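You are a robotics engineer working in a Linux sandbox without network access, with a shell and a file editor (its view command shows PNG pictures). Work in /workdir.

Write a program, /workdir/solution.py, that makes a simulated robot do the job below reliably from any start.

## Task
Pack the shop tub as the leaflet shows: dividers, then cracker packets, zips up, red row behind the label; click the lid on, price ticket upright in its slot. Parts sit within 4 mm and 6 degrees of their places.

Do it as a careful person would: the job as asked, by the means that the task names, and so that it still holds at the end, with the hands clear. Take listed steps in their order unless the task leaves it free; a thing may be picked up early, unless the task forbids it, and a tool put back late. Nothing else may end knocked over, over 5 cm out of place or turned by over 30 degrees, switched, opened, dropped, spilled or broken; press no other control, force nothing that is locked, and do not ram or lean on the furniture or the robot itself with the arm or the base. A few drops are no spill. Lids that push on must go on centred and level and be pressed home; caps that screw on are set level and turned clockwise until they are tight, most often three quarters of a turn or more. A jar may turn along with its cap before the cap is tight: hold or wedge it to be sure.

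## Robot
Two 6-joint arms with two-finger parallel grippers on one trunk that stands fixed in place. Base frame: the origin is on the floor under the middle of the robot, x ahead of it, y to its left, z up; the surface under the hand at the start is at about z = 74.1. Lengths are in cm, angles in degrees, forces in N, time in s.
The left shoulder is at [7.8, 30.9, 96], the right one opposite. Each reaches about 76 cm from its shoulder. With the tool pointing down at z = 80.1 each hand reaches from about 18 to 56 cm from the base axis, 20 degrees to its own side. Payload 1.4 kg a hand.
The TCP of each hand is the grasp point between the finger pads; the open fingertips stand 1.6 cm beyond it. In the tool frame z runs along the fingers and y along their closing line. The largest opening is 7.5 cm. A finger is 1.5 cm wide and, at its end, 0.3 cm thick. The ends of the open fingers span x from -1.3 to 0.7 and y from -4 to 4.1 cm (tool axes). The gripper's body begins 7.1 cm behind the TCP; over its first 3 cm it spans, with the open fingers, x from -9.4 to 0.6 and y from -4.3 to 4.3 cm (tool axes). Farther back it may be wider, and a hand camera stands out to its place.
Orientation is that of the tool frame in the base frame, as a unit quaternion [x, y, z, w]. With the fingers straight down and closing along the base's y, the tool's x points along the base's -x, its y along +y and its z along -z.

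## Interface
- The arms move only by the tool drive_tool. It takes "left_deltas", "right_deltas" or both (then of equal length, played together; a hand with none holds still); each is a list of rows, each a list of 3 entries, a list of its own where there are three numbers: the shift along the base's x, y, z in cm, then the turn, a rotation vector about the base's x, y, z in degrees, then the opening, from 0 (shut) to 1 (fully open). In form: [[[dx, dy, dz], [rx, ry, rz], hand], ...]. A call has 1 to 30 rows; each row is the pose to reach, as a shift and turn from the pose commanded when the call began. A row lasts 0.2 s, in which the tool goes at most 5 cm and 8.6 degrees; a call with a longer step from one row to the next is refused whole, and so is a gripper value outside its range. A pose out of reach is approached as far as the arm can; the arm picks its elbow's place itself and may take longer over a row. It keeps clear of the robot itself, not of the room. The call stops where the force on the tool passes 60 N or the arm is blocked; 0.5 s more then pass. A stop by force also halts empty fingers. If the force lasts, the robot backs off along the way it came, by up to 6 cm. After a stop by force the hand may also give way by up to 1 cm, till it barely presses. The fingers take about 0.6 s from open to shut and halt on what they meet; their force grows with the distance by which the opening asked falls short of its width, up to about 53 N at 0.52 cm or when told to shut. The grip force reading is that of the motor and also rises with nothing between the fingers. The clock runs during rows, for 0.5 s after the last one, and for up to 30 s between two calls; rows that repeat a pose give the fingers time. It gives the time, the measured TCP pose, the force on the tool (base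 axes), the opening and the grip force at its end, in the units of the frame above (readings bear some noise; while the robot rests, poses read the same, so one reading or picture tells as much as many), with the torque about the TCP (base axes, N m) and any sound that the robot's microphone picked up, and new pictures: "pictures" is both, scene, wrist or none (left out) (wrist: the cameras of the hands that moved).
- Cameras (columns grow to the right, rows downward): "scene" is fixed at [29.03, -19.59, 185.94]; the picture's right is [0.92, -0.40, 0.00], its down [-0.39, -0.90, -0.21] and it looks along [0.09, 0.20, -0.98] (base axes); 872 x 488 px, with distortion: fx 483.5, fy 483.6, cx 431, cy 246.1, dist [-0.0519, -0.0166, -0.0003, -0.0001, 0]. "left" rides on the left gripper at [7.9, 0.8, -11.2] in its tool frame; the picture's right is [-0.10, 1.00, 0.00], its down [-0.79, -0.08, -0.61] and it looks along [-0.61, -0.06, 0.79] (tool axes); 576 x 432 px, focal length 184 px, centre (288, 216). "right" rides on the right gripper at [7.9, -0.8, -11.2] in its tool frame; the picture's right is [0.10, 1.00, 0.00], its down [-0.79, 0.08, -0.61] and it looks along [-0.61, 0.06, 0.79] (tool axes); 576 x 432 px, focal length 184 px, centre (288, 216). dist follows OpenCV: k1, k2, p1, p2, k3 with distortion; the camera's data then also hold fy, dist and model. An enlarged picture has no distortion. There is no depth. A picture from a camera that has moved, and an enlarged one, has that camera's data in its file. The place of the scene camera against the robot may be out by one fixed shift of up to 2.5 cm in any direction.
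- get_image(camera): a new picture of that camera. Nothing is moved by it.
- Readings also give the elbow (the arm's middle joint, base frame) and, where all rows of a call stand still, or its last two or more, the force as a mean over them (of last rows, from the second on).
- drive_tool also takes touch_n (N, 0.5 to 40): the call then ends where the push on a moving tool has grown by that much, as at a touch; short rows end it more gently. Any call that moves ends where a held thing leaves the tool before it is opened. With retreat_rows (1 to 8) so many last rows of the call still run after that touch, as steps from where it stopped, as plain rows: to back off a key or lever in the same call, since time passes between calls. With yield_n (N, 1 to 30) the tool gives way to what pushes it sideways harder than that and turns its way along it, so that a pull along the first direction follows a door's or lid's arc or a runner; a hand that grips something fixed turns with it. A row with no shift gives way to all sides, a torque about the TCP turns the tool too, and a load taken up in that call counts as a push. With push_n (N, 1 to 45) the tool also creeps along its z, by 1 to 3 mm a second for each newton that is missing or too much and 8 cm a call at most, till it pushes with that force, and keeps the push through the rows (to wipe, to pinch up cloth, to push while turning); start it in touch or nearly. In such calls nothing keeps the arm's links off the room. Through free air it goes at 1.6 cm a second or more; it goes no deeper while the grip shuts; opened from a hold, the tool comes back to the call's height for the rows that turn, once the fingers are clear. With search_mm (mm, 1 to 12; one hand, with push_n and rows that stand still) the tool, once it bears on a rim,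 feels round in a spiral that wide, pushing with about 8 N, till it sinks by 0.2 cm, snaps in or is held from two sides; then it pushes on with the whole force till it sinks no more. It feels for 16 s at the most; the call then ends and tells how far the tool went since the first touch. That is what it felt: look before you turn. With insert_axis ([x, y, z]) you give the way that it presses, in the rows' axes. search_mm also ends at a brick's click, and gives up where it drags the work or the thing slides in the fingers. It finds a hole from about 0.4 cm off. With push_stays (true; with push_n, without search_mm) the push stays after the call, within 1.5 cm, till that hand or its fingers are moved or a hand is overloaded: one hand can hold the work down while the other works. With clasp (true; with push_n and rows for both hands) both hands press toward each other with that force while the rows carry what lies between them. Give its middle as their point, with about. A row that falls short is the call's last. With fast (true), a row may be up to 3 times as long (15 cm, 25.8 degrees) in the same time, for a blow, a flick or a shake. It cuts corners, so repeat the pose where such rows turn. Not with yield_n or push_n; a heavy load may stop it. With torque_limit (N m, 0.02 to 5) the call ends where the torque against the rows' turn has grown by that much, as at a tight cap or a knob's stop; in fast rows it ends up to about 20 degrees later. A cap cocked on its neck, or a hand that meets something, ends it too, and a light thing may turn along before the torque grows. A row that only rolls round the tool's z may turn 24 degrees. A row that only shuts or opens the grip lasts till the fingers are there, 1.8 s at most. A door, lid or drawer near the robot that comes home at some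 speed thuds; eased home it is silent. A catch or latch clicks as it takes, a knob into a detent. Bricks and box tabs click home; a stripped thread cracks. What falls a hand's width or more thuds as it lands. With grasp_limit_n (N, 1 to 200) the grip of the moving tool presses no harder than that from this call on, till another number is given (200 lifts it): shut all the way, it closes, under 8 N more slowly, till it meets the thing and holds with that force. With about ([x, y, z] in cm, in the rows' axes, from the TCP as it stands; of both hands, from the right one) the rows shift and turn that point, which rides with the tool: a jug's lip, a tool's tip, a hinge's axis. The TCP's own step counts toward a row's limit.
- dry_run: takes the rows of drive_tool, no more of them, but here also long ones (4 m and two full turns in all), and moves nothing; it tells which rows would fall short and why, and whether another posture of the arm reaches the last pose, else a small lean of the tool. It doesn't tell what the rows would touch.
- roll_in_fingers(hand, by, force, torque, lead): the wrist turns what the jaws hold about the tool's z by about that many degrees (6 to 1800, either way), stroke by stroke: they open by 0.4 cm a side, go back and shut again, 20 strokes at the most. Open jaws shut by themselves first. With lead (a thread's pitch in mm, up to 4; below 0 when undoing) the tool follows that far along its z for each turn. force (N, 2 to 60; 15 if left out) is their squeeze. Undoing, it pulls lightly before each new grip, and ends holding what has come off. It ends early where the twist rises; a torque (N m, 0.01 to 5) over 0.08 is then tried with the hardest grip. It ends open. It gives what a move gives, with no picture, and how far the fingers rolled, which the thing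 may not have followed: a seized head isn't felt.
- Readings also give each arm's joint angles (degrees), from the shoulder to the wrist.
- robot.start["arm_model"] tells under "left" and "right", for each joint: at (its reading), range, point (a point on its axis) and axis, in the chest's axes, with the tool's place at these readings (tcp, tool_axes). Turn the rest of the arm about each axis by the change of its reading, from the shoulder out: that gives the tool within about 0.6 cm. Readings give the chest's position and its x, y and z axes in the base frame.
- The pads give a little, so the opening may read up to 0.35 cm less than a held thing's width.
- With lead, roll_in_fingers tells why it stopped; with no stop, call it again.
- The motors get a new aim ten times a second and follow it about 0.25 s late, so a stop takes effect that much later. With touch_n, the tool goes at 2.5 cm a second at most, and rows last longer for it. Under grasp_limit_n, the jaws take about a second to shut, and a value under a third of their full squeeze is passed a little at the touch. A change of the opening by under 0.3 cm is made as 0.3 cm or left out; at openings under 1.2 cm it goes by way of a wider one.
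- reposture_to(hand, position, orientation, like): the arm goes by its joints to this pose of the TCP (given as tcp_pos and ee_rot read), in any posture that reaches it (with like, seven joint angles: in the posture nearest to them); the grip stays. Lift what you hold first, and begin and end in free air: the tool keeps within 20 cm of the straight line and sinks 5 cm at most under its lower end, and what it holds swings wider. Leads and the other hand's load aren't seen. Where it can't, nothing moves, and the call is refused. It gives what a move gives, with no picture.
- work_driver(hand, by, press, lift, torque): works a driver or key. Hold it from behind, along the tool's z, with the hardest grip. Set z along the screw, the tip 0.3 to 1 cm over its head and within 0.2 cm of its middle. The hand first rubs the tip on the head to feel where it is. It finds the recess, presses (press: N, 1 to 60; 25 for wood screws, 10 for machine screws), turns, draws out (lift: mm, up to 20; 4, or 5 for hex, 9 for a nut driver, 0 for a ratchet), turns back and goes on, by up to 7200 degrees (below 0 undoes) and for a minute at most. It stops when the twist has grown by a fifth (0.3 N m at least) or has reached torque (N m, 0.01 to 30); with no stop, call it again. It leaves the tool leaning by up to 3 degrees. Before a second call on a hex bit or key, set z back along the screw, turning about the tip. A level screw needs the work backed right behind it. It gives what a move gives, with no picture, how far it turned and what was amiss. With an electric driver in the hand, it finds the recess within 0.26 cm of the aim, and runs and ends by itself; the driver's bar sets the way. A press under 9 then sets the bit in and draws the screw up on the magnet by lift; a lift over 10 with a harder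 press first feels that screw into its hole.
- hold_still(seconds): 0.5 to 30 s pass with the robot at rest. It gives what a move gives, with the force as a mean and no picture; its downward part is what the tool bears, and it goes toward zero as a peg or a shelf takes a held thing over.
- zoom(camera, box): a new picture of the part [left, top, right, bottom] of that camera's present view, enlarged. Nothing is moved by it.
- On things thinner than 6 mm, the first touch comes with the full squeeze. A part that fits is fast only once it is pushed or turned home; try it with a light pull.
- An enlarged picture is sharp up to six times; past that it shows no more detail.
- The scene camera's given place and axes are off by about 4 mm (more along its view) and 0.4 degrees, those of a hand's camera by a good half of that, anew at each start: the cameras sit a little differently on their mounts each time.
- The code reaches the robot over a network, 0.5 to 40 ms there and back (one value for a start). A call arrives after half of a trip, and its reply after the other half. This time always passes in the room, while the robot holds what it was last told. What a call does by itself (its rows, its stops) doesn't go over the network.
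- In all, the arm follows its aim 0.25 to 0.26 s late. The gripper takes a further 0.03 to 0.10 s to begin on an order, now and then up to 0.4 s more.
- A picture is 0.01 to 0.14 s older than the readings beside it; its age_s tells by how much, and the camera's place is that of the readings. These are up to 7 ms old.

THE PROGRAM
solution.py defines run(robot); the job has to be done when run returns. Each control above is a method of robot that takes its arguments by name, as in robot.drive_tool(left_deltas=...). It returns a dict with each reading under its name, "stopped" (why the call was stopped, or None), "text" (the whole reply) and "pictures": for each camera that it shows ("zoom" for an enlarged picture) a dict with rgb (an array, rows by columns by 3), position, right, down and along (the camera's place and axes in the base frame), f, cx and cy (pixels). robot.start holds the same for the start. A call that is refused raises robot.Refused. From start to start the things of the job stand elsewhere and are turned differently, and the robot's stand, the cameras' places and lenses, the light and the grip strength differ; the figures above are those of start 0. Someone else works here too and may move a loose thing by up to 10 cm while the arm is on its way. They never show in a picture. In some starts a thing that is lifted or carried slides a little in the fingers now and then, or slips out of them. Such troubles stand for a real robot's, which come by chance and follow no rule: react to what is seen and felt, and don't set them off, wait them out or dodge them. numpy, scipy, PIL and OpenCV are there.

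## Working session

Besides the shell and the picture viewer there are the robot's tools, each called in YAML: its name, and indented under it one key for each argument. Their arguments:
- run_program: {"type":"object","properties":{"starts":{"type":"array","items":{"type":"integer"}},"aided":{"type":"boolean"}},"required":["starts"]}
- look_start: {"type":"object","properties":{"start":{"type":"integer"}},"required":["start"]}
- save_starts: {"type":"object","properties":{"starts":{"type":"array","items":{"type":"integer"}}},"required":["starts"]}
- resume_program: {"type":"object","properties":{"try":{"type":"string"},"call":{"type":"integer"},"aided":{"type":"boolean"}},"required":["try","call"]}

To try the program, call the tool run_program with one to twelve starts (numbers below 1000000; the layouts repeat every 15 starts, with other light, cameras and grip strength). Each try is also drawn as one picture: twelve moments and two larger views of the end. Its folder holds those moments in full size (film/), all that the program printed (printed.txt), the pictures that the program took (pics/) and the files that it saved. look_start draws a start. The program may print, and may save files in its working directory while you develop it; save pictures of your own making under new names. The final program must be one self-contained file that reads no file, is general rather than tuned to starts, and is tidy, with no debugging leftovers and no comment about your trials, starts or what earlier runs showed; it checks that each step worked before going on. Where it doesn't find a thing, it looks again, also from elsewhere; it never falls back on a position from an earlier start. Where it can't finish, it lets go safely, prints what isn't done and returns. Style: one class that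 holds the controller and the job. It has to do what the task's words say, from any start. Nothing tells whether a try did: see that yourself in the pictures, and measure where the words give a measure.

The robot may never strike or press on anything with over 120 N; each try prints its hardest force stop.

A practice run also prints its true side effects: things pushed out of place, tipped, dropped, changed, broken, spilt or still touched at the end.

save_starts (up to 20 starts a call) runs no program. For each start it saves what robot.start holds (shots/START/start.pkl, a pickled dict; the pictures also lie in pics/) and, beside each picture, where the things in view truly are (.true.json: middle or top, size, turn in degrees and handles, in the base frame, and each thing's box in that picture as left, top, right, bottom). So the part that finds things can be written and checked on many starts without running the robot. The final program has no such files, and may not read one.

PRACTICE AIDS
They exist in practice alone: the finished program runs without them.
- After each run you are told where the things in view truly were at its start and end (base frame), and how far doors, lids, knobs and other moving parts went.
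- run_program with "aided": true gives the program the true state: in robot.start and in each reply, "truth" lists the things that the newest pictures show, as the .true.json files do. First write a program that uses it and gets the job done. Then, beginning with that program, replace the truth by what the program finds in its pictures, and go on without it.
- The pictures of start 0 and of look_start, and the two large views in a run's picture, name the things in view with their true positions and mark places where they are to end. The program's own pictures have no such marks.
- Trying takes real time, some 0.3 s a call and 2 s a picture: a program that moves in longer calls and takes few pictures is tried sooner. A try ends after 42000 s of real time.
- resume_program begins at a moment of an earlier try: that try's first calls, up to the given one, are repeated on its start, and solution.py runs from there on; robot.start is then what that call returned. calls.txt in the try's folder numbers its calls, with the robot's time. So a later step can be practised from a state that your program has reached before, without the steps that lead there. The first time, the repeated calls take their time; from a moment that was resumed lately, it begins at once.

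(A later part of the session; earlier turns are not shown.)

```bash
cd /workdir && sed -n 441,820p src/e_job.py; cat src/z_end.py
```

```text
        self.bring(part, place, touch_n=8, pace=.4)
        return (self.miss(part, place) < slack).all()

    def let_go(self, part, place):
        arm = part.parent
        self.relax(arm)
        self.set_grip(arm, part.release)
        self.assume(part, self.tub, place, sigmas((.15, .1, .3), (1.5, 2, 1)))
        self.lift(arm, 5, 8)
        self.inspect(arm, part)

    def insert(self, part, place, stages, slack, fasten=lambda arm: True):
        """Sets a part into its place in the tub's frame; where it is stopped, it tries a little aside."""
        hover = shift(z=stages[0][0] + .5) @ place
        for _ in range(8):
            try:
                if part.fallen and self.recover(part, place, shift(.7) @ NEAR_SITE @ hover, slack):
                    return
                if not self.is_arm(part.parent):
                    self.take(part, hover)
                goal = place @ self.carry(part, hover)
                aside = turn(W, 137.5 * part.stops)[:3, 0] * np.sqrt(part.stops / 3) * stages[1][1][:3]
                if self.lower(part, goal @ shift(*aside), stages, slack) and fasten(part.parent):
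                    self.let_go(part, goal)
                    if (self.miss(part, goal) < slack).all():
                        return
                else:
                    self.relax(part.parent)
                    self.bring(part, shift(z=stages[0][0]) @ goal)
                    self.jolt(part)
                    part.stops, part.post = part.stops + 1, FRONT_POST if part.post == SIDE_POST else SIDE_POST
            except Slipped:
                self.lose(part)
        raise Setback('the %s does not go into its place' % part.name)

    # ------------------------------------------------------------ parts that have fallen

    def lose(self, part):
        part.fallen, part.shape, part.source = True, part.shapes[1], self.pose(part)
        self.assume_standing(part, shift(-100, 0))

    def look_round(self, arm, part, middle, extent, distance):
        """Pairs of pictures of a place from all sides, each with its camera's pose and what may hide the part."""
        place, views = shift(middle[0], middle[1] + 1, middle[2] - 3), []
        corners = middle + box_points([(-extent, extent), (-extent, extent), (-3, 3)])
        corners = corners[np.hypot(*(corners - middle).T[:2]) < 1.1 * extent]
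        self.park(self.other(arm))
        for yaw, pitch, roll in ((65, 10, -20), (20, -12, 0), (0, 22, 0), (-75, 0, 12)):
            if not self.overlook(arm, place, yaw, pitch, roll, distance):
                continue
            for aside in (0, 3.5):
                self.glide(arm, shift(*-aside * self.outward(arm, self.pose(arm))) @ self.pose(arm), pace=1.2)
                view = self.photograph(arm, corners)
                for stand in (self.tray, self.rack, self.tub):
                    self.track(view, stand)
                self.cover(view, part)
                view.eye = self.eye(arm)
                views.append(view)
        return views

    def hunt(self, part):
        """Searches for a part round where it was last known, then farther off; a closer look settles each find."""
        last = apply(part.source, part.hull.mean(1))
        places = [(np.r_[last[:2] + aside, ORIGIN[2] + 3], 15)
                  for aside in ((0, 0), (12, 0), (-6, 14), (-6, -14), (14, 20), (14, -20))]
        for middle, wide in (places[0], (last - 2 * W, 6), *places[1:]):
            for extent, distance, enough in ((wide, 34, .55), (8.5, 27, .8)):
                self.assume_standing(part, shift(-100, 0))
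                arm = part.arm if abs(middle[1]) < 10 else self.left if middle[1] > 0 else self.right
                found = self.make_out(self.look_round(arm, part, middle, extent, distance), part, middle, extent)
                middle = apply(found.pose, part.hull.mean(1))
                if found.merit < enough:
                    break
            else:
                part.source = found.pose
                return self.assume(part, None, inverse(on_table()) @ found.pose, sigmas(.12, 1.2))
        raise Setback('the %s has fallen and was not found' % part.name)

    def holds(self, part):
        """The ways to take a part that lies anyhow: by its top, by its faces at another side, or by two sides."""
        length, half, height = part.hull[:, 1]
        for pitch, flip, roll in product((15, 25, 5, -8), (0, 180), (0, -10, 10, -20, 20)):
            top = shift(z=height + part.bite)
            yield Record(grasp=top @ tool(flip, pitch, roll), held=top @ tool(flip, pitch), opening=part.opening - .4,
                         widths=(EMPTY, 2 if part is self.lid else .8), squeeze=part.squeeze, top=True, flat=False,
                         cost=abs(roll) / 25 + abs(pitch - 15) / 60)
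        if part is self.lid:
            return
        spots = [(u, w, np.sign(u) * 90) for u in (-length, length) for w in (.27 * height, .5 * height)]
        spots += [(u, 0, 180) for u in ((0, 1.5 - length, length - 1.5) if length > 4 else (0,))]
        for (u, w, angle), flip, pitch in product(spots, (0, 180), range(-45, 46, 15)):
            grasp = shift(u, 0, w) @ turn(V, angle) @ shift(z=-.3) @ tool(flip, pitch)
            yield Record(grasp=grasp, held=grasp, opening=half + 1.8, widths=(max(half - .1, EMPTY), 2 * half + .4),
                         squeeze=part.squeeze, top=False, flat=False, cost=1 + abs(pitch) / 90)
        if length > 4:
            yaw, width, spots = 0, height, [(u, 0, height / 2) for u in (-4.4, 4.4)]
        else:
            yaw, width, spots = 90, 2 * length, [(0, 0, height * share) for share in (.42, .25, .58)]
        rolls = (0, -12, 12) if part.wrinkled else (0,)
        for spot, side, flip, pitch, roll in product(spots, (-90, 90), (0, 180), range(-30, 46, 15), rolls):
            face = shift(*spot) @ turn(U, side) @ turn(W, yaw) @ shift(z=-.65 * half)
            grasp = face @ tool(flip, pitch, roll) @ shift(z=-TIP)
            yield Record(grasp=grasp, held=grasp, opening=width + 1., widths=(width - 1.2, width + .6),
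                         squeeze=20 if length > 4 else 4, top=False, flat=not part.wrinkled,
                         cost=1.2 + abs(pitch) / 60 + abs(roll) / 30)

    def risk(self, part, target, opening):
        """How much a hand at target would crowd the table and the things other than the part."""
        points = apply(target @ shift(z=-.6), hand_points(opening, .5))
        return np.maximum(.3 - np.minimum(self.room(points, part, exact=True), points[:, 2] - ORIGIN[2]), 0).sum()

    def safest(self, part, holds, suits):
        """The least risky of the suitable holds: its risk, the arm for it, and the hold."""
        pose, best = self.pose(part), (np.inf, np.inf, None, None)
        for hold, arm in product(sorted(holds, key=lambda hold: hold.cost), self.arms):
            target = pose @ hold.grasp
            if (hold.cost < best[0] and target[2, 2] < -.55 and self.reaches(arm, target, target @ shift(z=-4))
                    and self.reaches(arm, shift(*self.outward(arm, pose) + 2 * W) @ target)):
                risk = self.risk(part, target, hold.opening)
                if hold.cost + risk < best[0] and suits(arm, hold):
                    best = hold.cost + risk, risk, arm, hold
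        return best[1:]

    def make_room(self, part):
        """Slides a stand away from a part that has fallen on the table beside it; tells whether there was one."""
        points = apply(self.pose(part), box_points(part.hull, 1.))
        feet = points[points[:, 2] < ORIGIN[2] + .6]

        def gap(stand, pose, spots):
            local = apply(inverse(pose), spots)[:, :2]
            return np.maximum(stand.hull[:2, 0] - local, local - stand.hull[:2, 1]).max(1).min(initial=4.)

        for stand, slide in ((self.tub, self.slide_tub), (self.tray, self.slide_tray), (self.rack, self.slide_rack)):
            start = self.pose(stand)
            goals = [shift(*way) @ start for way in sorted(product(range(-6, 5, 2), range(-6, 7, 2)), key=np.linalg.norm)]
            goal = max(goals, key=lambda goal: gap(stand, goal, points) - 9 * (self.berth(stand, goal) < 1))
            if len(feet) and gap(stand, start, feet) > -1 and gap(stand, goal, points) > gap(stand, start, points) + 1:
                with suppress(OutOfReach):
                    slide(goal)
                    return True
        return False

    def nudge(self, part):
        """Draws a fallen part by a fingertip to where it is easier to take; tells whether there is such a place."""
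        pose, way = self.pose(part), ZERO
        points, middle = apply(pose, box_points(part.hull, 1.)), apply(pose, part.hull.mean(1))

        def cramp(way):
            far = min(np.hypot(*(middle + way - arm.chain.points[0])[:2]) for arm in self.arms) - 45
            room = self.room(points + way + 3 * W, part, exact=True)
            return np.square(np.maximum(3 - room, 0)).mean() + max(far, 0) / 10

        def suits(arm, tip):
            ends = [shift(*share * way) @ pose @ tip.grasp for share in (.5, 1)]
            return self.reaches(arm, *ends) and all(self.risk(part, end, 0) < 1.5 for end in ends)

        for _ in range(14):
            way = min((way + (x, y, 0) for x, y in product((0, -.5, .5), repeat=2)), key=cramp)
        if np.linalg.norm(way) < .9:
            return False
        back = -way / np.linalg.norm(way)
        spots = (apply(pose, np.unique(box_points(part.hull * [[1], [0], [1]], 2.), axis=0)) + middle) / 2
        spots = [(spot + (part.hull[1, 1] + .6) * W, 1 + np.linalg.norm(spot - middle + back) / 2) for spot in spots]
        if points[:, 2].min() < ORIGIN[2] + .6:
            behind = middle + (((points - middle) @ back).max() + 1.5) * back
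            spots.append((np.r_[behind[:2], ORIGIN[2] + 1], 0))
        tips = [Record(grasp=inverse(pose) @ shift(*spot) @ tool(yaw, pitch) @ shift(z=-TIP), opening=0.,
                       cost=cost + pitch / 100 + tool(yaw)[:3, 0] @ back / 4)
                for spot, cost in spots for yaw in range(-120, 121, 30) for pitch in (5, 30, 45)]
        risk, arm, tip = self.safest(part, tips, suits)
        if risk < 1.5:
            self.close_in(arm, part, tip)
            part.source = self.drag(arm, self.pose(part) @ tip.grasp, way) @ pose
        return risk < 1.5

    def close_in(self, arm, part, hold):
        """Brings a hand to just short of its hold on a fallen part, looking on the way."""
        self.park(self.other(arm))
        self.travel(arm, self.above(arm, self.pose(part) @ hold.grasp @ shift(z=-4), 7), hold.opening)
        for back in (4, 2):
            view = self.photograph(arm, self.extent(part), 5.)
            for thing in (self.tray, self.rack, self.tub, part):
                self.track(view, thing)
            self.glide(arm, self.pose(part) @ hold.grasp @ shift(z=-back), touch_n=10)

    def pick_up(self, arm, part, hold):
        self.close_in(arm, part, hold)
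        self.track(self.photograph(arm, self.extent(part)), part)
        target = self.pose(part) @ hold.grasp
        self.glide(arm, target @ shift(z=-1.2), target, touch_n=8, pace=.4)
        if hold.flat and abs(self.pose(part)[2, 1]) > .99:
            self.press(arm, 3, 6)
        if (inverse(target) @ self.pose(arm))[2, 3] > -.6:
            self.seize(arm, part, hold.held, hold.squeeze, hold.widths)
        self.lift(arm, 10, 11)

    def meeting(self, part, giver, held, openings, hover):
        """Where the other hand best takes a held part by its top: the joints' margin, the part's pose, the grasp."""
        taker, options = self.other(giver), [(-1, None, None)]
        holding = apply(held, np.vstack([hand_points(opening) for opening in openings]))
        taking = hand_points(part.opening)
        needed = np.where(taking[:, 2] > -2, .4, 1.9) + .3 * len(openings)
        grasps = [shift(z=part.hull[2, 1] + part.bite) @ tool(flip, pitch) for pitch in (15, 25, 5) for flip in (0, 180)]
        grasps = [grasp for grasp in grasps if (cdist(holding, apply(grasp, taking)) > needed).all()
                  and self.facing(taker, hover, grasp) is not None]

        def ease(arm, pose):
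            if apply(pose, (-4.4, 0, -20))[1] * arm.side < 7 or pose[2, 2] > .2:
                return -1
            sets = [self.joints_for(arm, pose @ shift(z=-back)) for back in (0, 8)]
            return min(-1 if joints is None else np.abs(arm.limits.T - joints).min() for joints in sets)

        for quaternion in np.random.default_rng(0).normal(size=(1500 * bool(grasps), 4)):
            pose = frame(from_quaternion(quaternion), (44, 0, ORIGIN[2] + 23)) @ shift(*-part.hull.mean(1))
            giving = ease(giver, pose @ held)
            options += [(min(giving, ease(taker, pose @ grasp)), pose, grasp) for grasp in grasps if giving > 0]
        return max(options, key=lambda option: option[0])

    def hand_over(self, part, hover):
        """Passes a part to the other hand, which takes it by its top."""
        giver, taker, width = part.parent, self.other(part.parent), part.parent.width
        for _ in range(4):
            _, pose, grasp = self.meeting(part, giver, inverse(self.in_hand(part)), [width], hover)
            if pose is None:
                break
            self.park(taker)
            self.travel(giver, pose @ inverse(self.in_hand(part)))
            self.travel(taker, self.pose(part) @ grasp @ shift(z=-8), part.opening)
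            for back in (5, 2.5, 0):
                for arm in (giver, taker):
                    self.track(self.photograph(arm, self.extent(part)), part)
                self.glide(taker, *(self.pose(part) @ grasp @ shift(z=-depth) for depth in (back + 2, back)), pace=.6)
            taken = self.seize(taker, part, grasp, part.squeeze, (EMPTY, .8))
            if taken:
                self.set_grip(giver, width + 1.4)
            free = giver if taken else taker
            self.glide(free, self.pose(free) @ shift(z=-7), pace=1.)
            if taken:
                return
            self.jolt(part)
        raise Setback('the %s could not be passed to the other hand' % part.name)

    def recover(self, part, place, hover, slack):
        """Gets a fallen part into a hand that can bring it to hover; tells whether it has fallen into its place."""
        def suits(arm, hold):
            if hold.top:
                return self.facing(arm, hover, hold.held) is not None
            return self.meeting(part, arm, hold.held, hold.widths, hover)[0] > 5

        holds = list(self.holds(part))
        for count in range(8):
            if self.is_arm(part.parent):
                if not np.isclose(part.grasp[2, 3], part.hull[2, 1] + part.bite):
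                    self.hand_over(part, hover)
                part.fallen, part.shape = False, part.shapes[0]
                self.fetch_tub()
                return False
            self.hunt(part)
            for goal in (place, place @ turn(W, 180)):
                if (self.miss(part, goal) < slack).all() and part is not self.lid:
                    part.fallen, part.shape = False, part.shapes[0]
                    self.assume(part, self.tub, goal, sigmas(.15, 1.5))
                    return True
            risk, arm, hold = self.safest(part, holds, suits)
            if risk > 1.5 and count < 5 and (self.make_room(part) or (risk > 8 or count % 2) and self.nudge(part)):
                continue
            if risk < 25:
                hold.cost += .7
                self.pick_up(arm, part, hold)
        raise Setback('the %s has fallen and could not be picked up' % part.name)

    # ------------------------------------------------------------ the job

    def set_divider(self, plate, place):
        stages = [(TUB.height + .5, sigmas((.12, .2, .4), (2, 1.2, 1.5))),
                  (PLATE.height + .7, sigmas((.1, .1, .4), (2, 1, 1.))), (.6, sigmas((.3, .25, .4), (3, 2, 2)))]
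        self.insert(plate, place, stages, sigmas((.35, .35, .3), (5, 2.5, 3)))

    def set_packet(self, colour, number, place):
        packet = [packet for packet in self.packets if packet.name.startswith(colour)][number]
        if packet.parent is self.tray and self.least_roll(packet, shift(.5) @ self.pose(packet)) > packet.rolls:
            self.bring_tray(packet)
        stages = [(TUB.height + .5, sigmas((.2, .2, .5), (2, 2, 3))),
                  (PLATE.height + .7, sigmas((.12, .25, .4), (2, 1.5, 3))), (.8, sigmas((.4, .4, .5), (3, 3, 4)))]
        self.insert(packet, place, stages, sigmas((.4, .4, .4), (5, 5, 6)))

    def click(self, arm):
        """Presses the lid harder and harder until it is heard to snap on."""
        for force in (15, 25, 35, 45, 45):
            if 'snap' not in self.heard:
                self.press(arm, force, 12)
        self.loosen(self.tub, sigmas((.8, .8, 0), (0, 0, 3)))
        return 'snap' in self.heard

    def close_lid(self):
        lid, tub = self.lid, self.tub
        if lid.parent is None and not lid.fallen:
            self.park(self.right)
            self.discover(self.left, lid, self.pose(lid)[:2, 3], (12, 12), heading(self.pose(lid)) + SWING)
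            self.bring_lid()
        self.heard = ''
        stages = [(2.5, sigmas((.2, .2, .5), (1.5, 1.5, 1.5))), (.9, sigmas((.1, .1, .25), (.8, .6, .5)))]
        self.insert(lid, shift(z=LID.seat), stages, sigmas((.7, .7, .4), (5, 5, 3)), self.click)
        self.things = [thing for thing in self.things if thing is not lid]
        tub.shape, tub.hull[2, 1] = placed(lid.shape, shift(z=LID.seat), tub.hull), LID.seat + LID.top
        self.loosen(tub, sigmas((.2, .2, .12), (.1, .1, .5)))

    def set_ticket(self):
        depth = LID.top - LID.floor
        stages = [(depth + 1.2, sigmas((.2, .2, .4), (2, 1.5, 1.5))), (depth + .3, sigmas((.08, .06, .15), (2, 1, .8))),
                  (.4, sigmas((.3, .25, .4), (3, 3, 3)))]
        self.insert(self.ticket, shift(z=LID.seat + LID.floor), stages, sigmas((.35, .35, .35), (5, 4, 4)))

    def put_back(self, stand, move):
        for _ in range(3):
            if stand.origin is None or self.near(stand, stand.origin, 2, 15):
                return
            move(stand.origin)
        raise Setback('the %s is not back in its place' % stand.name)

    def steps(self):
        floor = shift(z=TUB.floor)
        yield 'finding the things', self.survey
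        yield 'fetching the tub', self.fetch_tub
        for plate, u in zip(self.shorts, (TUB.groove, -TUB.groove)):
            yield 'short divider', partial(self.set_divider, plate, floor @ shift(u) @ turn(W, 90))
        for plate, v in zip(self.longs, (TUB.row, 0, -TUB.row)):
            yield 'long divider', partial(self.set_divider, plate, floor @ shift(0, v))
        for row, colour in enumerate(COLOURS):
            for number in range(3):
                place = floor @ shift((1 - number) * TUB.cell, (row - 1.5) * TUB.row)
                yield colour + ' packet', partial(self.set_packet, colour, number, place)
        yield 'tray back in its place', partial(self.put_back, self.tray, self.slide_tray)
        yield 'lid', self.close_lid
        yield 'ticket', self.set_ticket
        yield 'rack back in its place', partial(self.put_back, self.rack, self.slide_rack)
        for arm in self.arms:
            yield arm.name + ' hand clear', partial(self.park, arm)

    def attempt(self, step):
        """Does a step, afresh after a setback; returns the last setback if it never worked."""
        for _ in range(3):
            try:
                return step()
            except (Setback, self.robot.Refused) as trouble:
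                setback = trouble
        return setback

    def set_down(self, arm):
        """Puts what a hand holds back where it was taken, or else on a free spot of the table."""
        part = self.carried(arm)
        if part is None:
            return
        target, probes = part.source @ inverse(self.in_hand(part)), apply(tool(0, 15), self.probes(arm, arm.width))
        if not self.reaches(arm, target):
            spots = [on_table(x, y * arm.side) @ shift(z=-probes[:, 2].min()) for x in (30, 44) for y in (0, 15, 30)]
            target = max(spots, key=lambda spot: self.room(apply(spot, probes)).min()) @ tool(0, 15)
        self.travel(arm, self.above(arm, target, 6))
        self.descend(arm, target, 6)
        self.set_grip(arm, arm.width + 1.5)
        self.assume(part, None, inverse(on_table()) @ self.pose(part), sigmas(1, 10))
        self.lift(arm, 3, 8)

    def give_up(self):
        for arm in self.arms:
            for move in (partial(self.lift, straight=5, rise=10), self.set_down, self.park):
                with suppress(Setback, self.robot.Refused):
                    move(arm)

    def work(self):
        steps = list(self.steps())
        for count, (_, step) in enumerate(steps):
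            setback = self.attempt(step)
            if setback is not None:
                self.give_up()
                print('Stopped: %s. Not done: %s.' % (setback, ', '.join(name for name, _ in steps[count:])))
                return
        print('The tub is packed, its lid is on and the ticket stands in its slot.')


class Setback(Exception):
    """A step that did not work out."""


class OutOfReach(Setback):
    """A thing stands where the hand cannot take it."""


class Slipped(Setback):
    """A thing has left the fingers."""


def run(robot):
    Packer(robot).work()
```

```bash
cd /workdir && cat src/c_vision.py; cat dev/hook.py dev/drop.py dev/rec.sh dev/lg.sh; tail -5 dev/e2.py; cat dev/e1.py dev/e4.py
```

```text
# ---------------------------------------------------------------- fitting models to pictures

def project(view, points):
    return view.focal * points[..., :2] / np.maximum(points[..., 2:], .5) + view.centre


def channels(rgb):
    return np.concatenate([rgb, rgb.min(-1, keepdims=True), rgb.max(-1, keepdims=True)], -1)


def hidden(points, eye, blocks):
    rays = eye - points
    rays[np.abs(rays) < 1e-6] = 1e-6
    enter = (blocks[None, :, :, 0] + .03 - points[:, None]) / rays[:, None]
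    leave = (blocks[None, :, :, 1] - .03 - points[:, None]) / rays[:, None]
    near, far = np.minimum(enter, leave).max(2), np.maximum(enter, leave).min(2)
    return ((far > near) & (far > 0) & (near < 1)).any(1)


def showing(edges, blocks, pose):
    """The samples that their own thing does not hide; pose is the thing's in the camera's frame."""
    eye = inverse(pose)[:3, 3]
    rays = eye - edges[:, POINT]
    edges = edges[(rays * edges[:, FACE]).sum(1) * (rays * edges[:, OTHER]).sum(1) <= 0]
    return edges[~hidden(edges[:, POINT], eye, blocks)]


def bulge(edges, scale):
    """How many px a rounded or thin edge shows beside its middle line; blur widens the thinnest."""
    return np.hypot(edges[:, RADIUS] * scale, .9 * (edges[:, RADIUS] > 0))


def outline(view, edges, pose):
    """Where samples lie in the picture, the way in which their tint rises, and their px per cm."""
    points = apply(pose, edges[:, POINT])
    spot = project(view, points)
    along, inward = ((project(view, points + .01 * way @ pose[:3, :3].T) - spot) * 100
                     for way in (edges[:, ALONG], -edges[:, FACE] - edges[:, OTHER]))
    stretch = np.linalg.norm(along, axis=-1) + 1e-9
    normal = along[..., ::-1] * (-1, 1) / stretch[..., None]
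    normal *= np.where((inward * normal).sum(-1) < 0, -1, 1)[..., None]
    scale = view.focal / np.maximum(points[..., 2], .5)
    return spot - normal * bulge(edges, scale)[:, None], normal, scale, stretch


def visible(view, shape, pose):
    edges = showing(shape.edges, shape.inner, pose)
    spot, _, scale, stretch = outline(view, edges, pose)
    inside = ((spot > 4) & (spot < np.array(view.rgb.shape[1::-1]) - 5)).all(1)
    edges = edges[inside & (scale < view.focal / 2) & (stretch > .2 * scale)]
    for cover, blocks in view.covers:
        back = inverse(cover)
        edges = edges[~hidden(apply(back @ pose, edges[:, POINT]), back[:3, 3], blocks)]
    return edges


def match(view, edges, pose, reach):
    """For each sample the best edge across it within reach px: its place, normal and quality."""
    spot, normal, scale, stretch = outline(view, edges, pose)
    across = np.arange(-reach - 6, reach + 6.1, .5)
    along = np.linspace(-.2, .2, 5) * stretch[:, None]
    grid = (spot[:, None, None] + across[:, None] * normal[:, None, None]
            + along[:, :, None, None] * (normal[:, ::-1] * (1, -1))[:, None, None])
    grid = grid.astype(np.float32).reshape(len(spot), -1, 2)
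    strips = cv2.remap(view.rgb, grid[..., 0], grid[..., 1], cv2.INTER_LINEAR, borderMode=cv2.BORDER_REPLICATE)
    strips = channels(strips.reshape(len(spot), 5, len(across), 3).mean(1))
    profiles = np.einsum('noc,nmc->mno', strips, TINT_MIX[edges[:, TINT].astype(int)])
    answer = gaussian_filter1d(profiles, 2., order=1).max(0) * 5
    bars = edges[:, BAR] > 0
    if bars.any():
        smooth = gaussian_filter1d(profiles[0, bars], 2.)
        flank = np.round(np.clip(1.6 * edges[bars, BAR] * scale[bars], 3, 9) + 1).astype(int)[:, None]
        low, high = (np.take_along_axis(smooth, np.clip(np.arange(len(across)) + way * flank, 0, len(across) - 1), 1)
                     for way in (-1, 1))
        answer[bars] = smooth - (low + high) / 2 - np.abs(high - low) / 4
    peak = (answer > np.roll(answer, 1, 1)) & (answer >= np.roll(answer, -1, 1)) & (np.abs(across) <= reach)
    merit = peak * np.maximum(answer, 0) ** .7 * np.exp(-.7 * (across / reach) ** 2)
    rows, best = np.arange(len(spot)), np.clip(merit.argmax(1), 1, len(across) - 2)
    before, top, after = (answer[rows, best + k] for k in (-1, 0, 1))
    offset = across[best] + .25 * np.clip((before - after) / np.minimum(before - 2 * top + after, -1e-6), -1, 1)
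    quality = (merit[rows, best] > 0) * np.clip((top - 2) / 8, 0, 1) * edges[:, WEIGHT]
    return spot + offset[:, None] * normal, normal, quality


def linearise(view, edges, pose, spots, normal):
    """How far the spots lie from the samples in px, and how a twist of the pose changes that."""
    points = apply(pose, edges[:, POINT])
    scale = view.focal / np.maximum(points[:, 2], .5)
    slope = np.c_[normal, -(normal * points[:, :2]).sum(1) / points[:, 2]] * scale[:, None] @ pose[:3, :3]
    miss = ((spots - project(view, points)) * normal).sum(1) + bulge(edges, scale)
    return miss, np.c_[slope, np.cross(edges[:, POINT], slope)], scale


def fit(view, shape, expected, spread, pose=None, reach=None):
    """Fits a model near its expected pose; score is the share of its visible edges that agree."""
    pose = expected if pose is None else pose
    prior = np.linalg.inv(spread + 1e-9 * np.eye(6))
    edges = visible(view, shape, pose)
    if reach is None and len(edges):
        _, slope, _ = linearise(view, edges, pose, *outline(view, edges, pose)[:2])
        reach = np.clip(2.5 * np.sqrt(((slope @ spread) * slope).sum(1).mean()), 4, 26)
    while len(edges) > 5:
        spots, normal, quality = match(view, edges, pose, round(reach))
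        width = max(.5, reach / 3)
        for _ in range(5):
            miss, slope, scale = linearise(view, edges, pose, spots, normal)
            slack = np.maximum(width, edges[:, ROUGH] * scale / 2)
            noise = 6 * (width ** 2 + (6 * edges[:, ROUGH] ** 2 * scale) ** 2)
            weight = quality / (1 + (miss / slack) ** 2) ** 2 / noise
            information, pull = slope.T @ (slope * weight[:, None]), slope.T @ (weight * miss)
            step = np.linalg.solve(information + prior, pull - prior @ untwist(inverse(expected) @ pose))
            pose = pose @ twist(step)
        if reach < 2.5:
            agreed = (quality * (np.abs(miss) < np.maximum(1.2, edges[:, ROUGH] * scale))).sum()
            away, shown = untwist(inverse(expected) @ pose), edges[:, WEIGHT].sum()
            return Record(pose=pose, information=information, pull=pull - information @ step, agreed=agreed,
                          shown=shown, score=agreed / shown, surprise=away @ prior @ away)
        reach *= .68
        edges = visible(view, shape, pose)
    return Record(pose=pose, information=np.zeros((6, 6)), pull=np.zeros(6), agreed=0, shown=0, score=0, surprise=0)


def direction_maps(view, tint, slack):
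    """For 16 directions: how clearly the tint rises that way near each px, less mere clutter."""
    plane = cv2.GaussianBlur(channels(view.rgb) @ TINT_MIX[tint, 0], (0, 0), 1.)
    gx, gy = (cv2.Sobel(plane, cv2.CV_32F, *way, ksize=3) / 8 for way in ((1, 0), (0, 1)))
    strength = np.clip((np.hypot(gx, gy) - .8) / 3, 0, 1)
    angle = np.arctan2(gy, gx)
    disc = cv2.getStructuringElement(cv2.MORPH_ELLIPSE, (2 * slack + 1, 2 * slack + 1))
    maps = np.array([cv2.GaussianBlur(cv2.dilate(strength * (np.cos(angle - k * np.pi / 8) > .95), disc), (0, 0),
                                      slack / 2) for k in range(16)])
    return maps - .7 * maps.mean(0)


def search(view, shape, poses, places, slack, count):
    """The likeliest of the poses (in the camera's frame) when moved to each of the places."""
    maps, found = {}, []
    size = np.array(view.rgb.shape[1::-1])
    for pose in poses:
        edges = showing(shape.edges, shape.inner, frame(pose[:3, :3], pose[:3, 3] + places.mean(0)))
        edges = edges[np.linspace(0, len(edges) - 1, min(len(edges), 130)).astype(int)]
        points = apply(pose, edges[:, POINT]) + places[:, None]
        spot = project(view, points)
        along, inward = (project(view, points + .01 * way @ pose[:3, :3].T) - spot
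                         for way in (edges[:, ALONG], -edges[:, FACE] - edges[:, OTHER]))
        side = np.sign(inward[..., 1] * along[..., 0] - inward[..., 0] * along[..., 1])
        way = np.round(np.arctan2(side * along[..., 0], -side * along[..., 1]) * 8 / np.pi).astype(int) % 16
        inside = ((spot >= 0) & (spot < size - 1)).all(-1) & (points[..., 2] > 2)
        column, row = np.clip(spot + .5, 0, size - 1).astype(int).transpose(2, 0, 1)
        total = np.zeros(len(places))
        for tint in np.unique(edges[:, TINT]).astype(int):
            if tint not in maps:
                maps[tint] = direction_maps(view, tint, slack)
            own = edges[:, TINT] == tint
            total += (maps[tint][way[:, own], row[:, own], column[:, own]] * inside[:, own]) @ edges[own, WEIGHT]
        total /= edges[:, WEIGHT].sum()
        found += [(total[k], frame(pose[:3, :3], pose[:3, 3] + places[k])) for k in np.argsort(-total)[:3 * count]]
    best = []
    for _, pose in sorted(found, key=lambda item: -item[0]):
        if all(np.linalg.norm(untwist(inverse(pose) @ other) / sigmas(1.8, 12)) > 1 for other in best):
            best.append(pose)
            if len(best) == count:
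                break
    return best



# ---------------------------------------------------------------- making out a fallen part

def wrinkles(first, second):
    """Points on grey, patterned surfaces, from two views taken a little apart."""
    def blur(plane, size=2.5):
        return cv2.GaussianBlur(plane, (0, 0), size)

    one, two = (np.tanh((blur(plane, .7) - blur(plane)) / .06)
                for plane in (np.log(view.rgb.mean(2) + 10) for view in (first, second)))
    rows, columns = np.indices(one.shape)
    rays = np.dstack([(np.dstack([columns, rows]) - first.centre) / first.focal, np.ones(one.shape)])
    rays = rays @ first.eye[:3, :3].T
    rays /= np.minimum(rays[..., 2:], -.1)
    levels, likeness = ORIGIN[2] - first.eye[2, 3] + np.arange(-1, 16, .2), []
    for level in levels:
        spots = project(second, apply(inverse(second.eye), first.eye[:3, 3] + rays * level))
        other = cv2.remap(two, spots.astype(np.float32), None, cv2.INTER_LINEAR)
        likeness.append(blur(one * other) / np.sqrt((blur(one ** 2) + .005) * (blur(other ** 2) + .005)))
    colour = blur(first.rgb, 1.)
    plain = blur(np.float32(np.ptp(colour, axis=2) < .22 * colour.max(2)), 1.5) > .85
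    sure = (np.max(likeness, axis=0) > .85) & plain
    return first.eye[:3, 3] + rays[sure] * levels[np.argmax(likeness, axis=0)[sure], None]


def tinted(view, tint, points):
    """For each point, from 0 to 1, how much more of a tint the view shows there than round about."""
    near, wide = (cv2.GaussianBlur(channels(view.rgb) @ TINT_MIX[tint, 0], (0, 0), size) for size in (2, view.focal / 7))
    spots = project(view, apply(inverse(view.eye), points))
    return np.clip(map_coordinates(near - wide, spots.T[::-1], order=0) / 40, 0, 1)


def thinned(points):
    """One point for each small cube that holds several."""
    _, cubes, counts = np.unique(points // .4, axis=0, return_inverse=True, return_counts=True)
    sums = np.zeros((len(counts), 3))
    np.add.at(sums, cubes.ravel(), points)
    return (sums / counts[:, None])[counts > 4]


def cells_of(space, points):
    return np.ravel_multi_index(((points - space.low) / space.step + .5).astype(int).T, space.size, 'clip').T


def rate_sheets(views, space, sheet, poses):
    """How well the views bear out a rectangle at each pose: by edges along its rim and points on its faces."""
    turns = Rotation.from_rotvec(poses[:, 3:]).as_matrix().transpose(0, 2, 1)
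    rim, faces, halo = (poses[:, None, :3] + points @ turns for points in (sheet.rim, sheet.faces, 1.5 * sheet.rim))
    cells, inner = cells_of(space, rim), cells_of(space, faces)
    total = space.skin[inner].mean(1) - .5 * space.skin[cells_of(space, halo)].mean(1)
    total -= np.maximum(space.taken[inner].mean(1) - .25, 0) + np.maximum(ORIGIN[2] - .3 - rim[..., 2].min(1), 0)
    total += .12 * np.exp(-np.square(rim - sheet.last)[..., :2].mean((1, 2)) / 5)
    for view in views:
        spot = project(view, apply(inverse(view.eye), rim))
        sides = spot.reshape(len(spot), 4, -1, 2)
        x, y = (sides[:, :, -1] - sides[:, :, 0]).T
        sense = np.sign(x[0] * y[1] - y[0] * x[1])
        way = np.round(np.arctan2(sense * x, -sense * y).T * 8 / np.pi).astype(int) % 16
        within = np.clip(spot, 0, np.array(view.rgb.shape[1::-1]) - 1)
        column, row = (within + .5).astype(int).transpose(2, 0, 1)
        shown = view.open[cells] & (within == spot).all(-1)
        total += np.where(shown, view.maps[way.repeat(sides.shape[2], 1), row, column], .08).mean(1) / len(views)
    return total


def scatter(rng, space, half, last):
    """Batches of poses in a space: on the table's top, under the last known pose, and anyhow."""
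    size, far = (20000, 3), space.low + space.step * np.array(space.size)
    for batch in range(40):
        middles = rng.uniform(space.low + (3, 3, 0), far - 3, size)
        turns = Rotation.from_quat(rng.normal(size=(len(middles), 4)))
        if batch < 4:
            turns = Rotation.from_rotvec(rng.uniform(0, 2 * np.pi, size) * W)
            turns, middles[:, 2] = turns * Rotation.from_rotvec(batch % 2 * 90 * DEG * U), ORIGIN[2] + half[2 - batch % 2]
        elif batch < 8:
            turns = Rotation.from_rotvec(rng.normal(0, 12 * DEG, size)) * Rotation.from_matrix(last[:3, :3])
            middles[:, :2] = rng.normal(last[:3, 3], 1.2, size)[:, :2]
        yield np.c_[middles, turns.as_rotvec()]


def sift(views, space, edges, last, count):
    """The likeliest poses of a flat thing that has fallen from the last known one, each both ways up."""
    rng, tint = np.random.default_rng(0), int(edges[0, TINT])
    points = edges[edges[:, TINT] == tint, POINT]
    half = np.ptp(points, axis=0) / 2
    thin, last = half.argmin(), last @ shift(*points.max(0) - half)
    corners = np.insert([(-1, -1), (1, -1), (1, 1), (-1, 1), (-1, -1)], thin, 0, axis=1) * half
    rim = np.vstack([np.linspace(start, end, 11)[1::2] for start, end in zip(corners, corners[1:])])
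    face, depth = np.vstack([.75 * rim, .35 * rim[1::3]]), .8 * half * (np.arange(3) == thin)
    sheet = Record(rim=rim, faces=np.vstack([face + depth, face - depth]), last=apply(last, rim))
    for view in views:
        view.maps = direction_maps(view, tint, int(np.clip(.45 * view.focal / (view.eye[2, 3] - ORIGIN[2]), 2, 9)))
    pool = [poses[np.argsort(-rate_sheets(views, space, sheet, poses))[:100]]
            for poses in scatter(rng, space, half, last)]
    poses = np.vstack(pool)
    rates = rate_sheets(views, space, sheet, poses)
    for stride in np.geomspace(.8, .15, 60):
        tried = poses + stride * sigmas(.65, 10) * rng.normal(size=poses.shape)
        gain = np.maximum(rate_sheets(views, space, sheet, tried) - rates, 0)
        poses[gain > 0], rates = tried[gain > 0], rates + gain
    best = []
    for pose in map(twist, poses[np.argsort(-rates)]):
< truncated lines 270-335 >
...h,-TUB.width,TUB.width,0,TUB.height)]); continue
        if k not in C: C[k]=M.get(k,packet_model)()
        t.shape=C[k]; t.__dict__.setdefault('fallen',False)
        if k in('ticket','short divider','long divider'): t.shapes=C[k],M[k](False); t.shape=t.shapes[t.fallen]
        else: t.shapes=[t.shape]*2
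class Dev(Packer):
    n=0; verbose=True
    def state(s):
        return {k:v for k,v in s.__dict__.items() if k not in('robot',)}
    def photograph(s,arm,*a,**k):
        v=Packer.photograph(s,arm,*a,**k); s.n+=1; v.n=s.n
        v.im=v.rgb[:,:,::-1].astype(np.uint8); cv2.imwrite('v%03d.png'%s.n,v.im); v.im=np.clip(255*(v.im/255)**.75,0,255).astype(np.uint8)
        st=s.state(); st['covariance']=st['covariance'].astype(np.float64)
        import gzip; pickle.dump((st,arm.name,v.focal,v.centre),gzip.open('v%03d.pkl'%s.n,'wb',1))
        return v
    def measure(s,view,thing,*a,**k):
        f=Packer.measure(s,view,thing,*a,**k); s._f=f; s._all=getattr(s,'_all',[])[-3:]+[f]; return f
    def track(s,view,thing):
        e0=inverse(s.eye(view.arm))@s.pose(thing); s._all=[]; ok=Packer.track(s,view,thing); A=s._all
        f=s._f if ok else A[0]; s.note(view,thing,f,ok,e0,'JOLT' if ok and f is not A[0] else 'track'); s._all=[]; return ok
    def note(s,view,thing,f,ok,e0,what):
        s.cover(view,thing); draw(view.im,view,s.whole(thing),f.pose); cv2.imwrite('o%03d.jpg'%view.n,view.im)
        f.view=None; s._f=None
        print('  v%03d %s %s %s %s sc %.2f n %.0f sur %.1f d'%(view.n,view.arm.name[0],what,thing.name,'ok' if ok else 'FAIL',f.score,f.agreed,f.surprise),six(inverse(e0)@f.pose),'f %.0f'%view.focal)
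    def update(s,arm,thing,found):
        Packer.update(s,arm,thing,found); s._f=found
    def candidate(s,view,thing,*a,**k):
        t=time.time(); f,p=Packer.candidate(s,view,thing,*a,**k); s.note(view,thing,f,True,f.pose,'cand %.1fs %s'%(time.time()-t,xyz(p))); return f,p
    def read(s,reply):
        Packer.read(s,reply); s.now=reply['time_s']
        odd=[l for l in reply.get('text','').split('\n') if l.strip() and not l.startswith(('time_s','left_','right_','chest','heard','stopped','picture')) and 'joints allow' not in l]
        if odd and reply is not s.robot.start: print('#TEXT',' | '.join(odd)[:300])
    def drive(s,arm,path,grip=None,**o):
        goal=forward(arm.chain,path[-1])@arm.rest; r=Packer.drive(s,arm,path,grip,**o)
        if s.verbose: print('t%.1f %s'%(s.now,arm.name[0]),s.pose(arm)[:3,3].round(2),'err',np.r_[arm.reading[:3,3]-goal[:3,3],turn_vector(arm.reading[:3,:3]@goal[:3,:3].T)/DEG].round(2),'w',arm.width,'F',arm.force,{k:v for k,v in o.items() if k!='insert_axis'} or '',(r or '')[:75],s.heard)
        return r
    def make_out(s,views,part,middle,extent):
        t=time.time(); b=Packer.make_out(s,views,part,middle,extent); F=s.__dict__.pop('fits',[b,b]); i=[x is b for x in F].index(True); mid=lambda p:apply(p,part.hull.mean(1))
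        print('# made out',part.name,'v',s.n,mid(b.pose).round(1),'yaw %.0f tilt %.0f'%(heading(b.pose),np.degrees(np.arccos(b.pose[2,2]))),'M %.2f flip %.2f next %.2f'%(b.merit,F[i^1].merit,max([x.merit for x in F if np.linalg.norm(mid(x.pose)-mid(b.pose))>2],default=0)),'%.0fs'%(time.time()-t))
        for v in views: draw(v.im,v,part.shape,inverse(v.eye)@b.pose); cv2.imwrite('o%03d.jpg'%v.n,v.im)
        V=[Record(rgb=v.rgb.astype(np.uint8),focal=v.focal,centre=v.centre,covers=v.covers,eye=v.eye) for v in views]
        pickle.dump((s.state(),part,middle,extent,V),open('hunt%03d.pkl'%s.n,'wb')); return b
    def safest(s,part,holds,*a):
        t=time.time(); r=Packer.safest(s,part,holds,*a)
        print('# safest risk %.1f'%r[0],r[1] and (r[1].name,'cost %.2f op %.1f'%(r[2].cost,r[2].opening),r[2].grasp[:3,3].round(1),'z',(s.pose(part)@r[2].grasp)[:3,2].round(2)),'%.0fs'%(time.time()-t)); return r
    def make_room(s,part):
        r=Packer.make_room(s,part); print('# make_room',r); return r
    def hunt(s,part):
        Packer.hunt(s,part); s.save('hunted%d'%s.robot.calls)
    def lose(s,part):
        say('SLIP at step',getattr(s,'step',0),part.name,'t',s.now,xyz(s.pose(part))); print(traceback.format_exc()); Packer.lose(s,part); s.save('slip%d'%s.robot.calls)
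    def debug(s,*a): print(*a)
    def miss(s,part,goal):
        m=Packer.miss(s,part,goal); print('   miss',six(inverse(s.pose(s.tub)@goal)@s.pose(part)),'own',s.mean[part.slots]/sigmas(1,1)); return m
    def attempt(s,step):
        def logged():
            try: return step()
            except Exception as e: print(traceback.format_exc()); say('SETBACK step',s.step,repr(e)); raise
        return Packer.attempt(s,logged)
    def report(s):
        sd=np.sqrt(np.diag(s.covariance))
        print('scale %.4f %.4f'%(s.mean[s.scale[0]],sd[s.scale[0]]))
        for a in s.arms:
            print(a.name,'off',s.mean[a.offset],sd[a.offset],'base',s.mean[a.base],'seat',s.mean[a.seat]/sigmas(1,1),sd[a.seat]/sigmas(1,1))
        for t in (s.tub,s.rack,s.tray,s.lid): print(t.name,xyz(s.pose(t)))
    def save(s,name):
        pickle.dump(s.state(),open(name+'.pkl','wb')); print('SAVED',name,'t',s.now,'call',s.robot.calls)
    @classmethod
    def load(cls,robot,path):
        s=cls.__new__(cls); s.__dict__.update(pickle.load(open(path,'rb'))); s.robot=robot; reshape(s); s.read(robot.start); return s
class Counting:
    def __init__(s,robot): s.r=robot; s.start=robot.start; s.Refused=robot.Refused; s.calls=0
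    def __getattr__(s,k):
        def f(**o): s.calls+=1; return getattr(s.r,k)(**o)
        return f
def resume(robot,run,name):
    import re
    s=Dev.load(robot,'/workdir/runs/%s/%s.pkl'%(run,name))
    m=re.search(r'SAVED %s t \S+ call (\d+)'%name,open('/workdir/runs/%s/log.txt'%run).read()); robot.calls=int(m.group(1)) if m else 0
    return s
def play(s,first=0,last=99):
    for i,(name,step) in enumerate(s.steps()):
        if first<=i<=last:
            print('=== STEP',i,name); s.step=i
            if s.attempt(step) is not None: s.save('fail'); say('GAVE UP at',i,name); break
            s.save('s%02d'%i)
    s.report(); say('done t %.0f pics %d'%(s.now,s.n))
def audit(s):
    T={}
    for c in ('scene','left','right'):
        for t in s.robot.get_image(camera=c).get('truth') or []: T[(t['name'],*np.round(t['centre'],0))]=t
    T=list(T.values()); tub=[t for t in T if t['name']=='shop tub']
    if not tub: return
    tub=tub[0]; k=1+s.mean[s.scale[0]]; B=inverse(shift(*tub['centre'])@turn(W,tub['yaw'])); worst={}
    for t in T:
        p=apply(B,t['centre'])/k+(0,0,TUB.height/2); n=t['name']; yaw=(t['yaw']-tub['yaw']+45)%90-45
        if 'packet' in n: G=[(u*TUB.cell,(list(COLOURS).index(n.split()[0])-1.5)*TUB.row,TUB.floor+4.23) for u in(-1,0,1)]; n='packet'
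        elif 'short' in n: G=[(u*TUB.groove,0,TUB.floor+2.65) for u in(-1,1)]
        elif 'long' in n: G=[(0,u*TUB.row,TUB.floor+2.65) for u in(-1,0,1)]
        elif 'lid' in n: G=[(0,0,LID.seat+LID.top/2)]
        elif 'ticket' in n: G=[(0,0,LID.seat+LID.floor+TICKET.height/2)]
        else: continue
        d=min((p-g for g in G),key=np.linalg.norm); print('  audit',t['name'],d,'yaw %.1f tilt %.1f'%(yaw,t['tilt']))
        w=worst.setdefault(n.split()[-1][:3] if 'div' not in n else 'div',[0,0,0,0]); w[0]+=1; w[1:]=np.maximum(w[1:],(np.linalg.norm(d),abs(yaw),t['tilt']))
    say('AUDIT',' '.join('%s%d %.2f y%.0f t%.0f;'%(n,*w) for n,w in worst.items()))
def run(robot):
    t=time.time(); robot=Counting(robot)
    try: experiment(robot)
    except Exception: print(traceback.format_exc()); say(traceback.format_exc()[-300:])
    say('real %.0f s'%(time.time()-t))
def auto(robot,cls=None):
    import re,glob
    best=None
    for f in sorted(glob.glob('/workdir/runs/*/log.txt')):
        for name,t,c in re.findall(r'SAVED (\w+) t (\S+) call (\d+)',open(f).read()):
            if abs(float(t)-robot.start['time_s'])<3 and os.path.exists(f[:-7]+name+'.pkl'):
                st=pickle.load(open(f[:-7]+name+'.pkl','rb'))
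                if 'left' not in st: continue
                d=sum(np.abs(st[a].joints-np.array(robot.start[a+'_joint angles'])[JOINTS]).sum() for a in('left','right'))+abs(float(t)-robot.start['time_s'])*.1
                if best is None or d<best[0]: best=d,f.split('/')[-2],name
    say('resume',best); s=resume(robot,*best[1:])
    if cls: s.__class__=cls
    fresh=Packer.__new__(Packer); fresh.mean,fresh.covariance=np.zeros(0),np.zeros((0,0)); fresh.left,fresh.right,fresh.things=s.left,s.right,[]; fresh.prepare_job()
    for k,v in fresh.__dict__.items(): s.__dict__.setdefault(k,v)
    for t in s.things:
        f=next(f for f in fresh.things if t.name.endswith(f.name))
        for k,v in f.__dict__.items():
            if k not in t.__dict__ or k in('enough','post','rolls','opening','release','squeeze','bite'): setattr(t,k,v)
    s.resumed=best[2]; return s
class D3(Dev):
    when=None
    def drive(s,arm,path,grip=None,**o):
        if s.when is not None and s.carried(arm) is not None:
            n,frac=s.when; s.when=(n-1,frac) if n else None
            if n==0:
                k=max(1,int(len(path)*frac)); path=list(path)+[path[-1]]*6
                if k>12: Dev.drive(s,arm,path[:k-8]); path=path[k-8:]; k=8
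                rows=[]
                for i,j in enumerate(path[:k+3]):
                    p=forward(arm.chain,j)@arm.rest; rows.append([(p[:3,3]-arm.reading[:3,3]).tolist(),(turn_vector(p[:3,:3]@arm.reading[:3,:3].T)/DEG).tolist(),(.15+arm.width/7.5)*(i>=k)])
                arm.grip=rows[-1][2]; s.read(s.robot.drive_tool(**{arm.name+'_deltas':rows},pictures='none',fast=True))
                raise Slipped('x')
        return Dev.drive(s,arm,path,grip,**o)
    def truth(s,part):
        T=[t for c in ('scene','left','right') for t in s.robot.get_image(camera=c).get('truth') or [] if all(w in t['name'] for w in part.name.split())]
        k=1+s.mean[s.scale[0]]; tub=[t for t in s.robot.get_image(camera='scene').get('truth') or [] if t['name']=='shop tub']
        if not T or not tub: return
        mid=(apply(s.pose(part),part.hull.mean(1))-apply(s.pose(s.tub),(0,0,TUB.height/2)))*k+tub[0]['centre']
        t=min(T,key=lambda t:np.linalg.norm(mid-t['centre'])); print('# truth err',(mid-t['centre']).round(1),'yaw',t['yaw'],'tilt',t['tilt'],'' if np.linalg.norm(mid-t['centre'])<1.2 else sorted({(*t['centre'],t['yaw'],t['tilt']) for t in T}))
    def hunt(s,part):
        if s.now>getattr(s,'limit',1e9): raise TimeoutError
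        try: Dev.hunt(s,part)
        finally: s.truth(part)
def drops(s,steps,first=0,last=99,rng=None):
    rng=rng or np.random.default_rng(int(np.asarray(s.robot.start['pictures']['scene']['rgb']).sum())); out=[]
    steps=[int(rng.choice(k)) for k in steps]
    for i,(name,step) in enumerate(s.steps()):
        if first<=i<=last:
            print('=== STEP',i,name); s.step=i; t=s.now
            if i in steps: s.when=w=(int(rng.choice([0,1,1,1,2])),round(rng.uniform(.1,1),2)); print('# drop',w)
            s.limit=t+1100
            try: r=s.attempt(step)
            except TimeoutError: r=True
            s.when=None
            if i in steps or r: out.append('%d:%.0fs%s'%(i,s.now-t,' FAIL' if r else ''))
            s.save(('fail%02d' if r else 's%02d')%i)
            if r: break
    s.report(); _print(*out); audit(s)
def say(*a):
    print(*a)
    if not a[0].startswith(('SLIP','SETB')): _print(*a)
#!/bin/sh
# rec.sh run step : condensed recovery log
awk "/=== STEP $2 /,/=== STEP $(($2+1)) /" /workdir/runs/$1/log.txt | grep -E "^(# (made|safest|make)|SET|SLIP)|grasp_limit" | awk '/made out/{m=$0; next} {if(m)print m; m=""; print}' | sed -E "s/array//g; s/ err \[[^]]*\]//; s/ +/ /g; s/ [0-9]+s$//; s/[(){}',]//g; s/# made out [a-z ]* v /v/; s/# safest //; s/(thud|snap|click)+//; s/grasp_limit_n:/lim/; s/ next.*//" | cut -c1-110 | sed -n "${3:-1},${4:-40}p"
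#!/bin/sh
# lg.sh run step from to
awk "/=== STEP $2 /,/=== STEP $(($2+1)) /" /workdir/runs/$1/log.txt | grep -E "^(t[0-9]|  v|   miss|SET|SLIP|#)" | sed -E 's/ err \[[^]]*\]//; s/stopped in row.*/STOP/; s/ +/ /g; s/ f [0-9]+$//; s/[{}'"'"']//g' | sed -n "${3:-1},${4:-999}p" | cut -c1-150
def say(*a):
    print(*a)
    if not a[0].startswith(('SLIP','SETB')): _print(*a)
def experiment(robot):
    drops(D3(robot),[(2,3),(4,5,6)],last=6)
def experiment(robot):
    s=Dev(robot); play(s); audit(s)
class D3(Dev):
    when=None
    def drive(s,arm,path,grip=None,**o):
        if s.when is not None and s.carried(arm) is not None:
            n,frac=s.when; s.when=(n-1,frac) if n else None
            if n==0:
                k=max(1,int(len(path)*frac)); path=list(path)+[path[-1]]*6
                if k>12: Dev.drive(s,arm,path[:k-8]); path=path[k-8:]; k=8
                rows=[]
                for i,j in enumerate(path[:k+3]):
                    p=forward(arm.chain,j)@arm.rest; rows.append([(p[:3,3]-arm.reading[:3,3]).tolist(),(turn_vector(p[:3,:3]@arm.reading[:3,:3].T)/DEG).tolist(),(.15+arm.width/7.5)*(i>=k)])
                arm.grip=rows[-1][2]; s.read(s.robot.drive_tool(**{arm.name+'_deltas':rows},pictures='none',fast=True))
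                raise Slipped('x')
        return Dev.drive(s,arm,path,grip,**o)
    def truth(s,part):
        T=[t for c in ('scene','left','right') for t in s.robot.get_image(camera=c).get('truth') or [] if all(w in t['name'] for w in part.name.split())]
        k=1+s.mean[s.scale[0]]; tub=[t for t in s.robot.get_image(camera='scene').get('truth') or [] if t['name']=='shop tub']
        if not T or not tub: return
        mid=(apply(s.pose(part),part.hull.mean(1))-apply(s.pose(s.tub),(0,0,TUB.height/2)))*k+tub[0]['centre']
        t=min(T,key=lambda t:np.linalg.norm(mid-t['centre'])); print('# truth err',(mid-t['centre']).round(1),'yaw',t['yaw'],'tilt',t['tilt'],'' if np.linalg.norm(mid-t['centre'])<1.2 else sorted({(*t['centre'],t['yaw'],t['tilt']) for t in T}))
    def hunt(s,part):
        if s.now>getattr(s,'limit',1e9): raise TimeoutError
        try: Dev.hunt(s,part)
        finally: s.truth(part)
def drops(s,steps,first=0,last=99,rng=None):
    rng=rng or np.random.default_rng(int(np.asarray(s.robot.start['pictures']['scene']['rgb']).sum())); out=[]
    steps=[int(rng.choice(k)) for k in steps]
    for i,(name,step) in enumerate(s.steps()):
        if first<=i<=last:
            print('=== STEP',i,name); s.step=i; t=s.now
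            if i in steps: s.when=w=(int(rng.choice([0,1,1,1,2])),round(rng.uniform(.1,1),2)); print('# drop',w)
            s.limit=t+1100
            try: r=s.attempt(step)
            except TimeoutError: r=True
            s.when=None
            if i in steps or r: out.append('%d:%.0fs%s'%(i,s.now-t,' FAIL' if r else ''))
            s.save(('fail%02d' if r else 's%02d')%i)
            if r: break
    s.report(); _print(*out); audit(s)
def say(*a):
    print(*a)
    if not a[0].startswith(('SLIP','SETB')): _print(*a)
def experiment(robot):
    s=auto(robot,D3); s.when=None; drops(s,[],s.step,s.step,np.random.default_rng(0))
```

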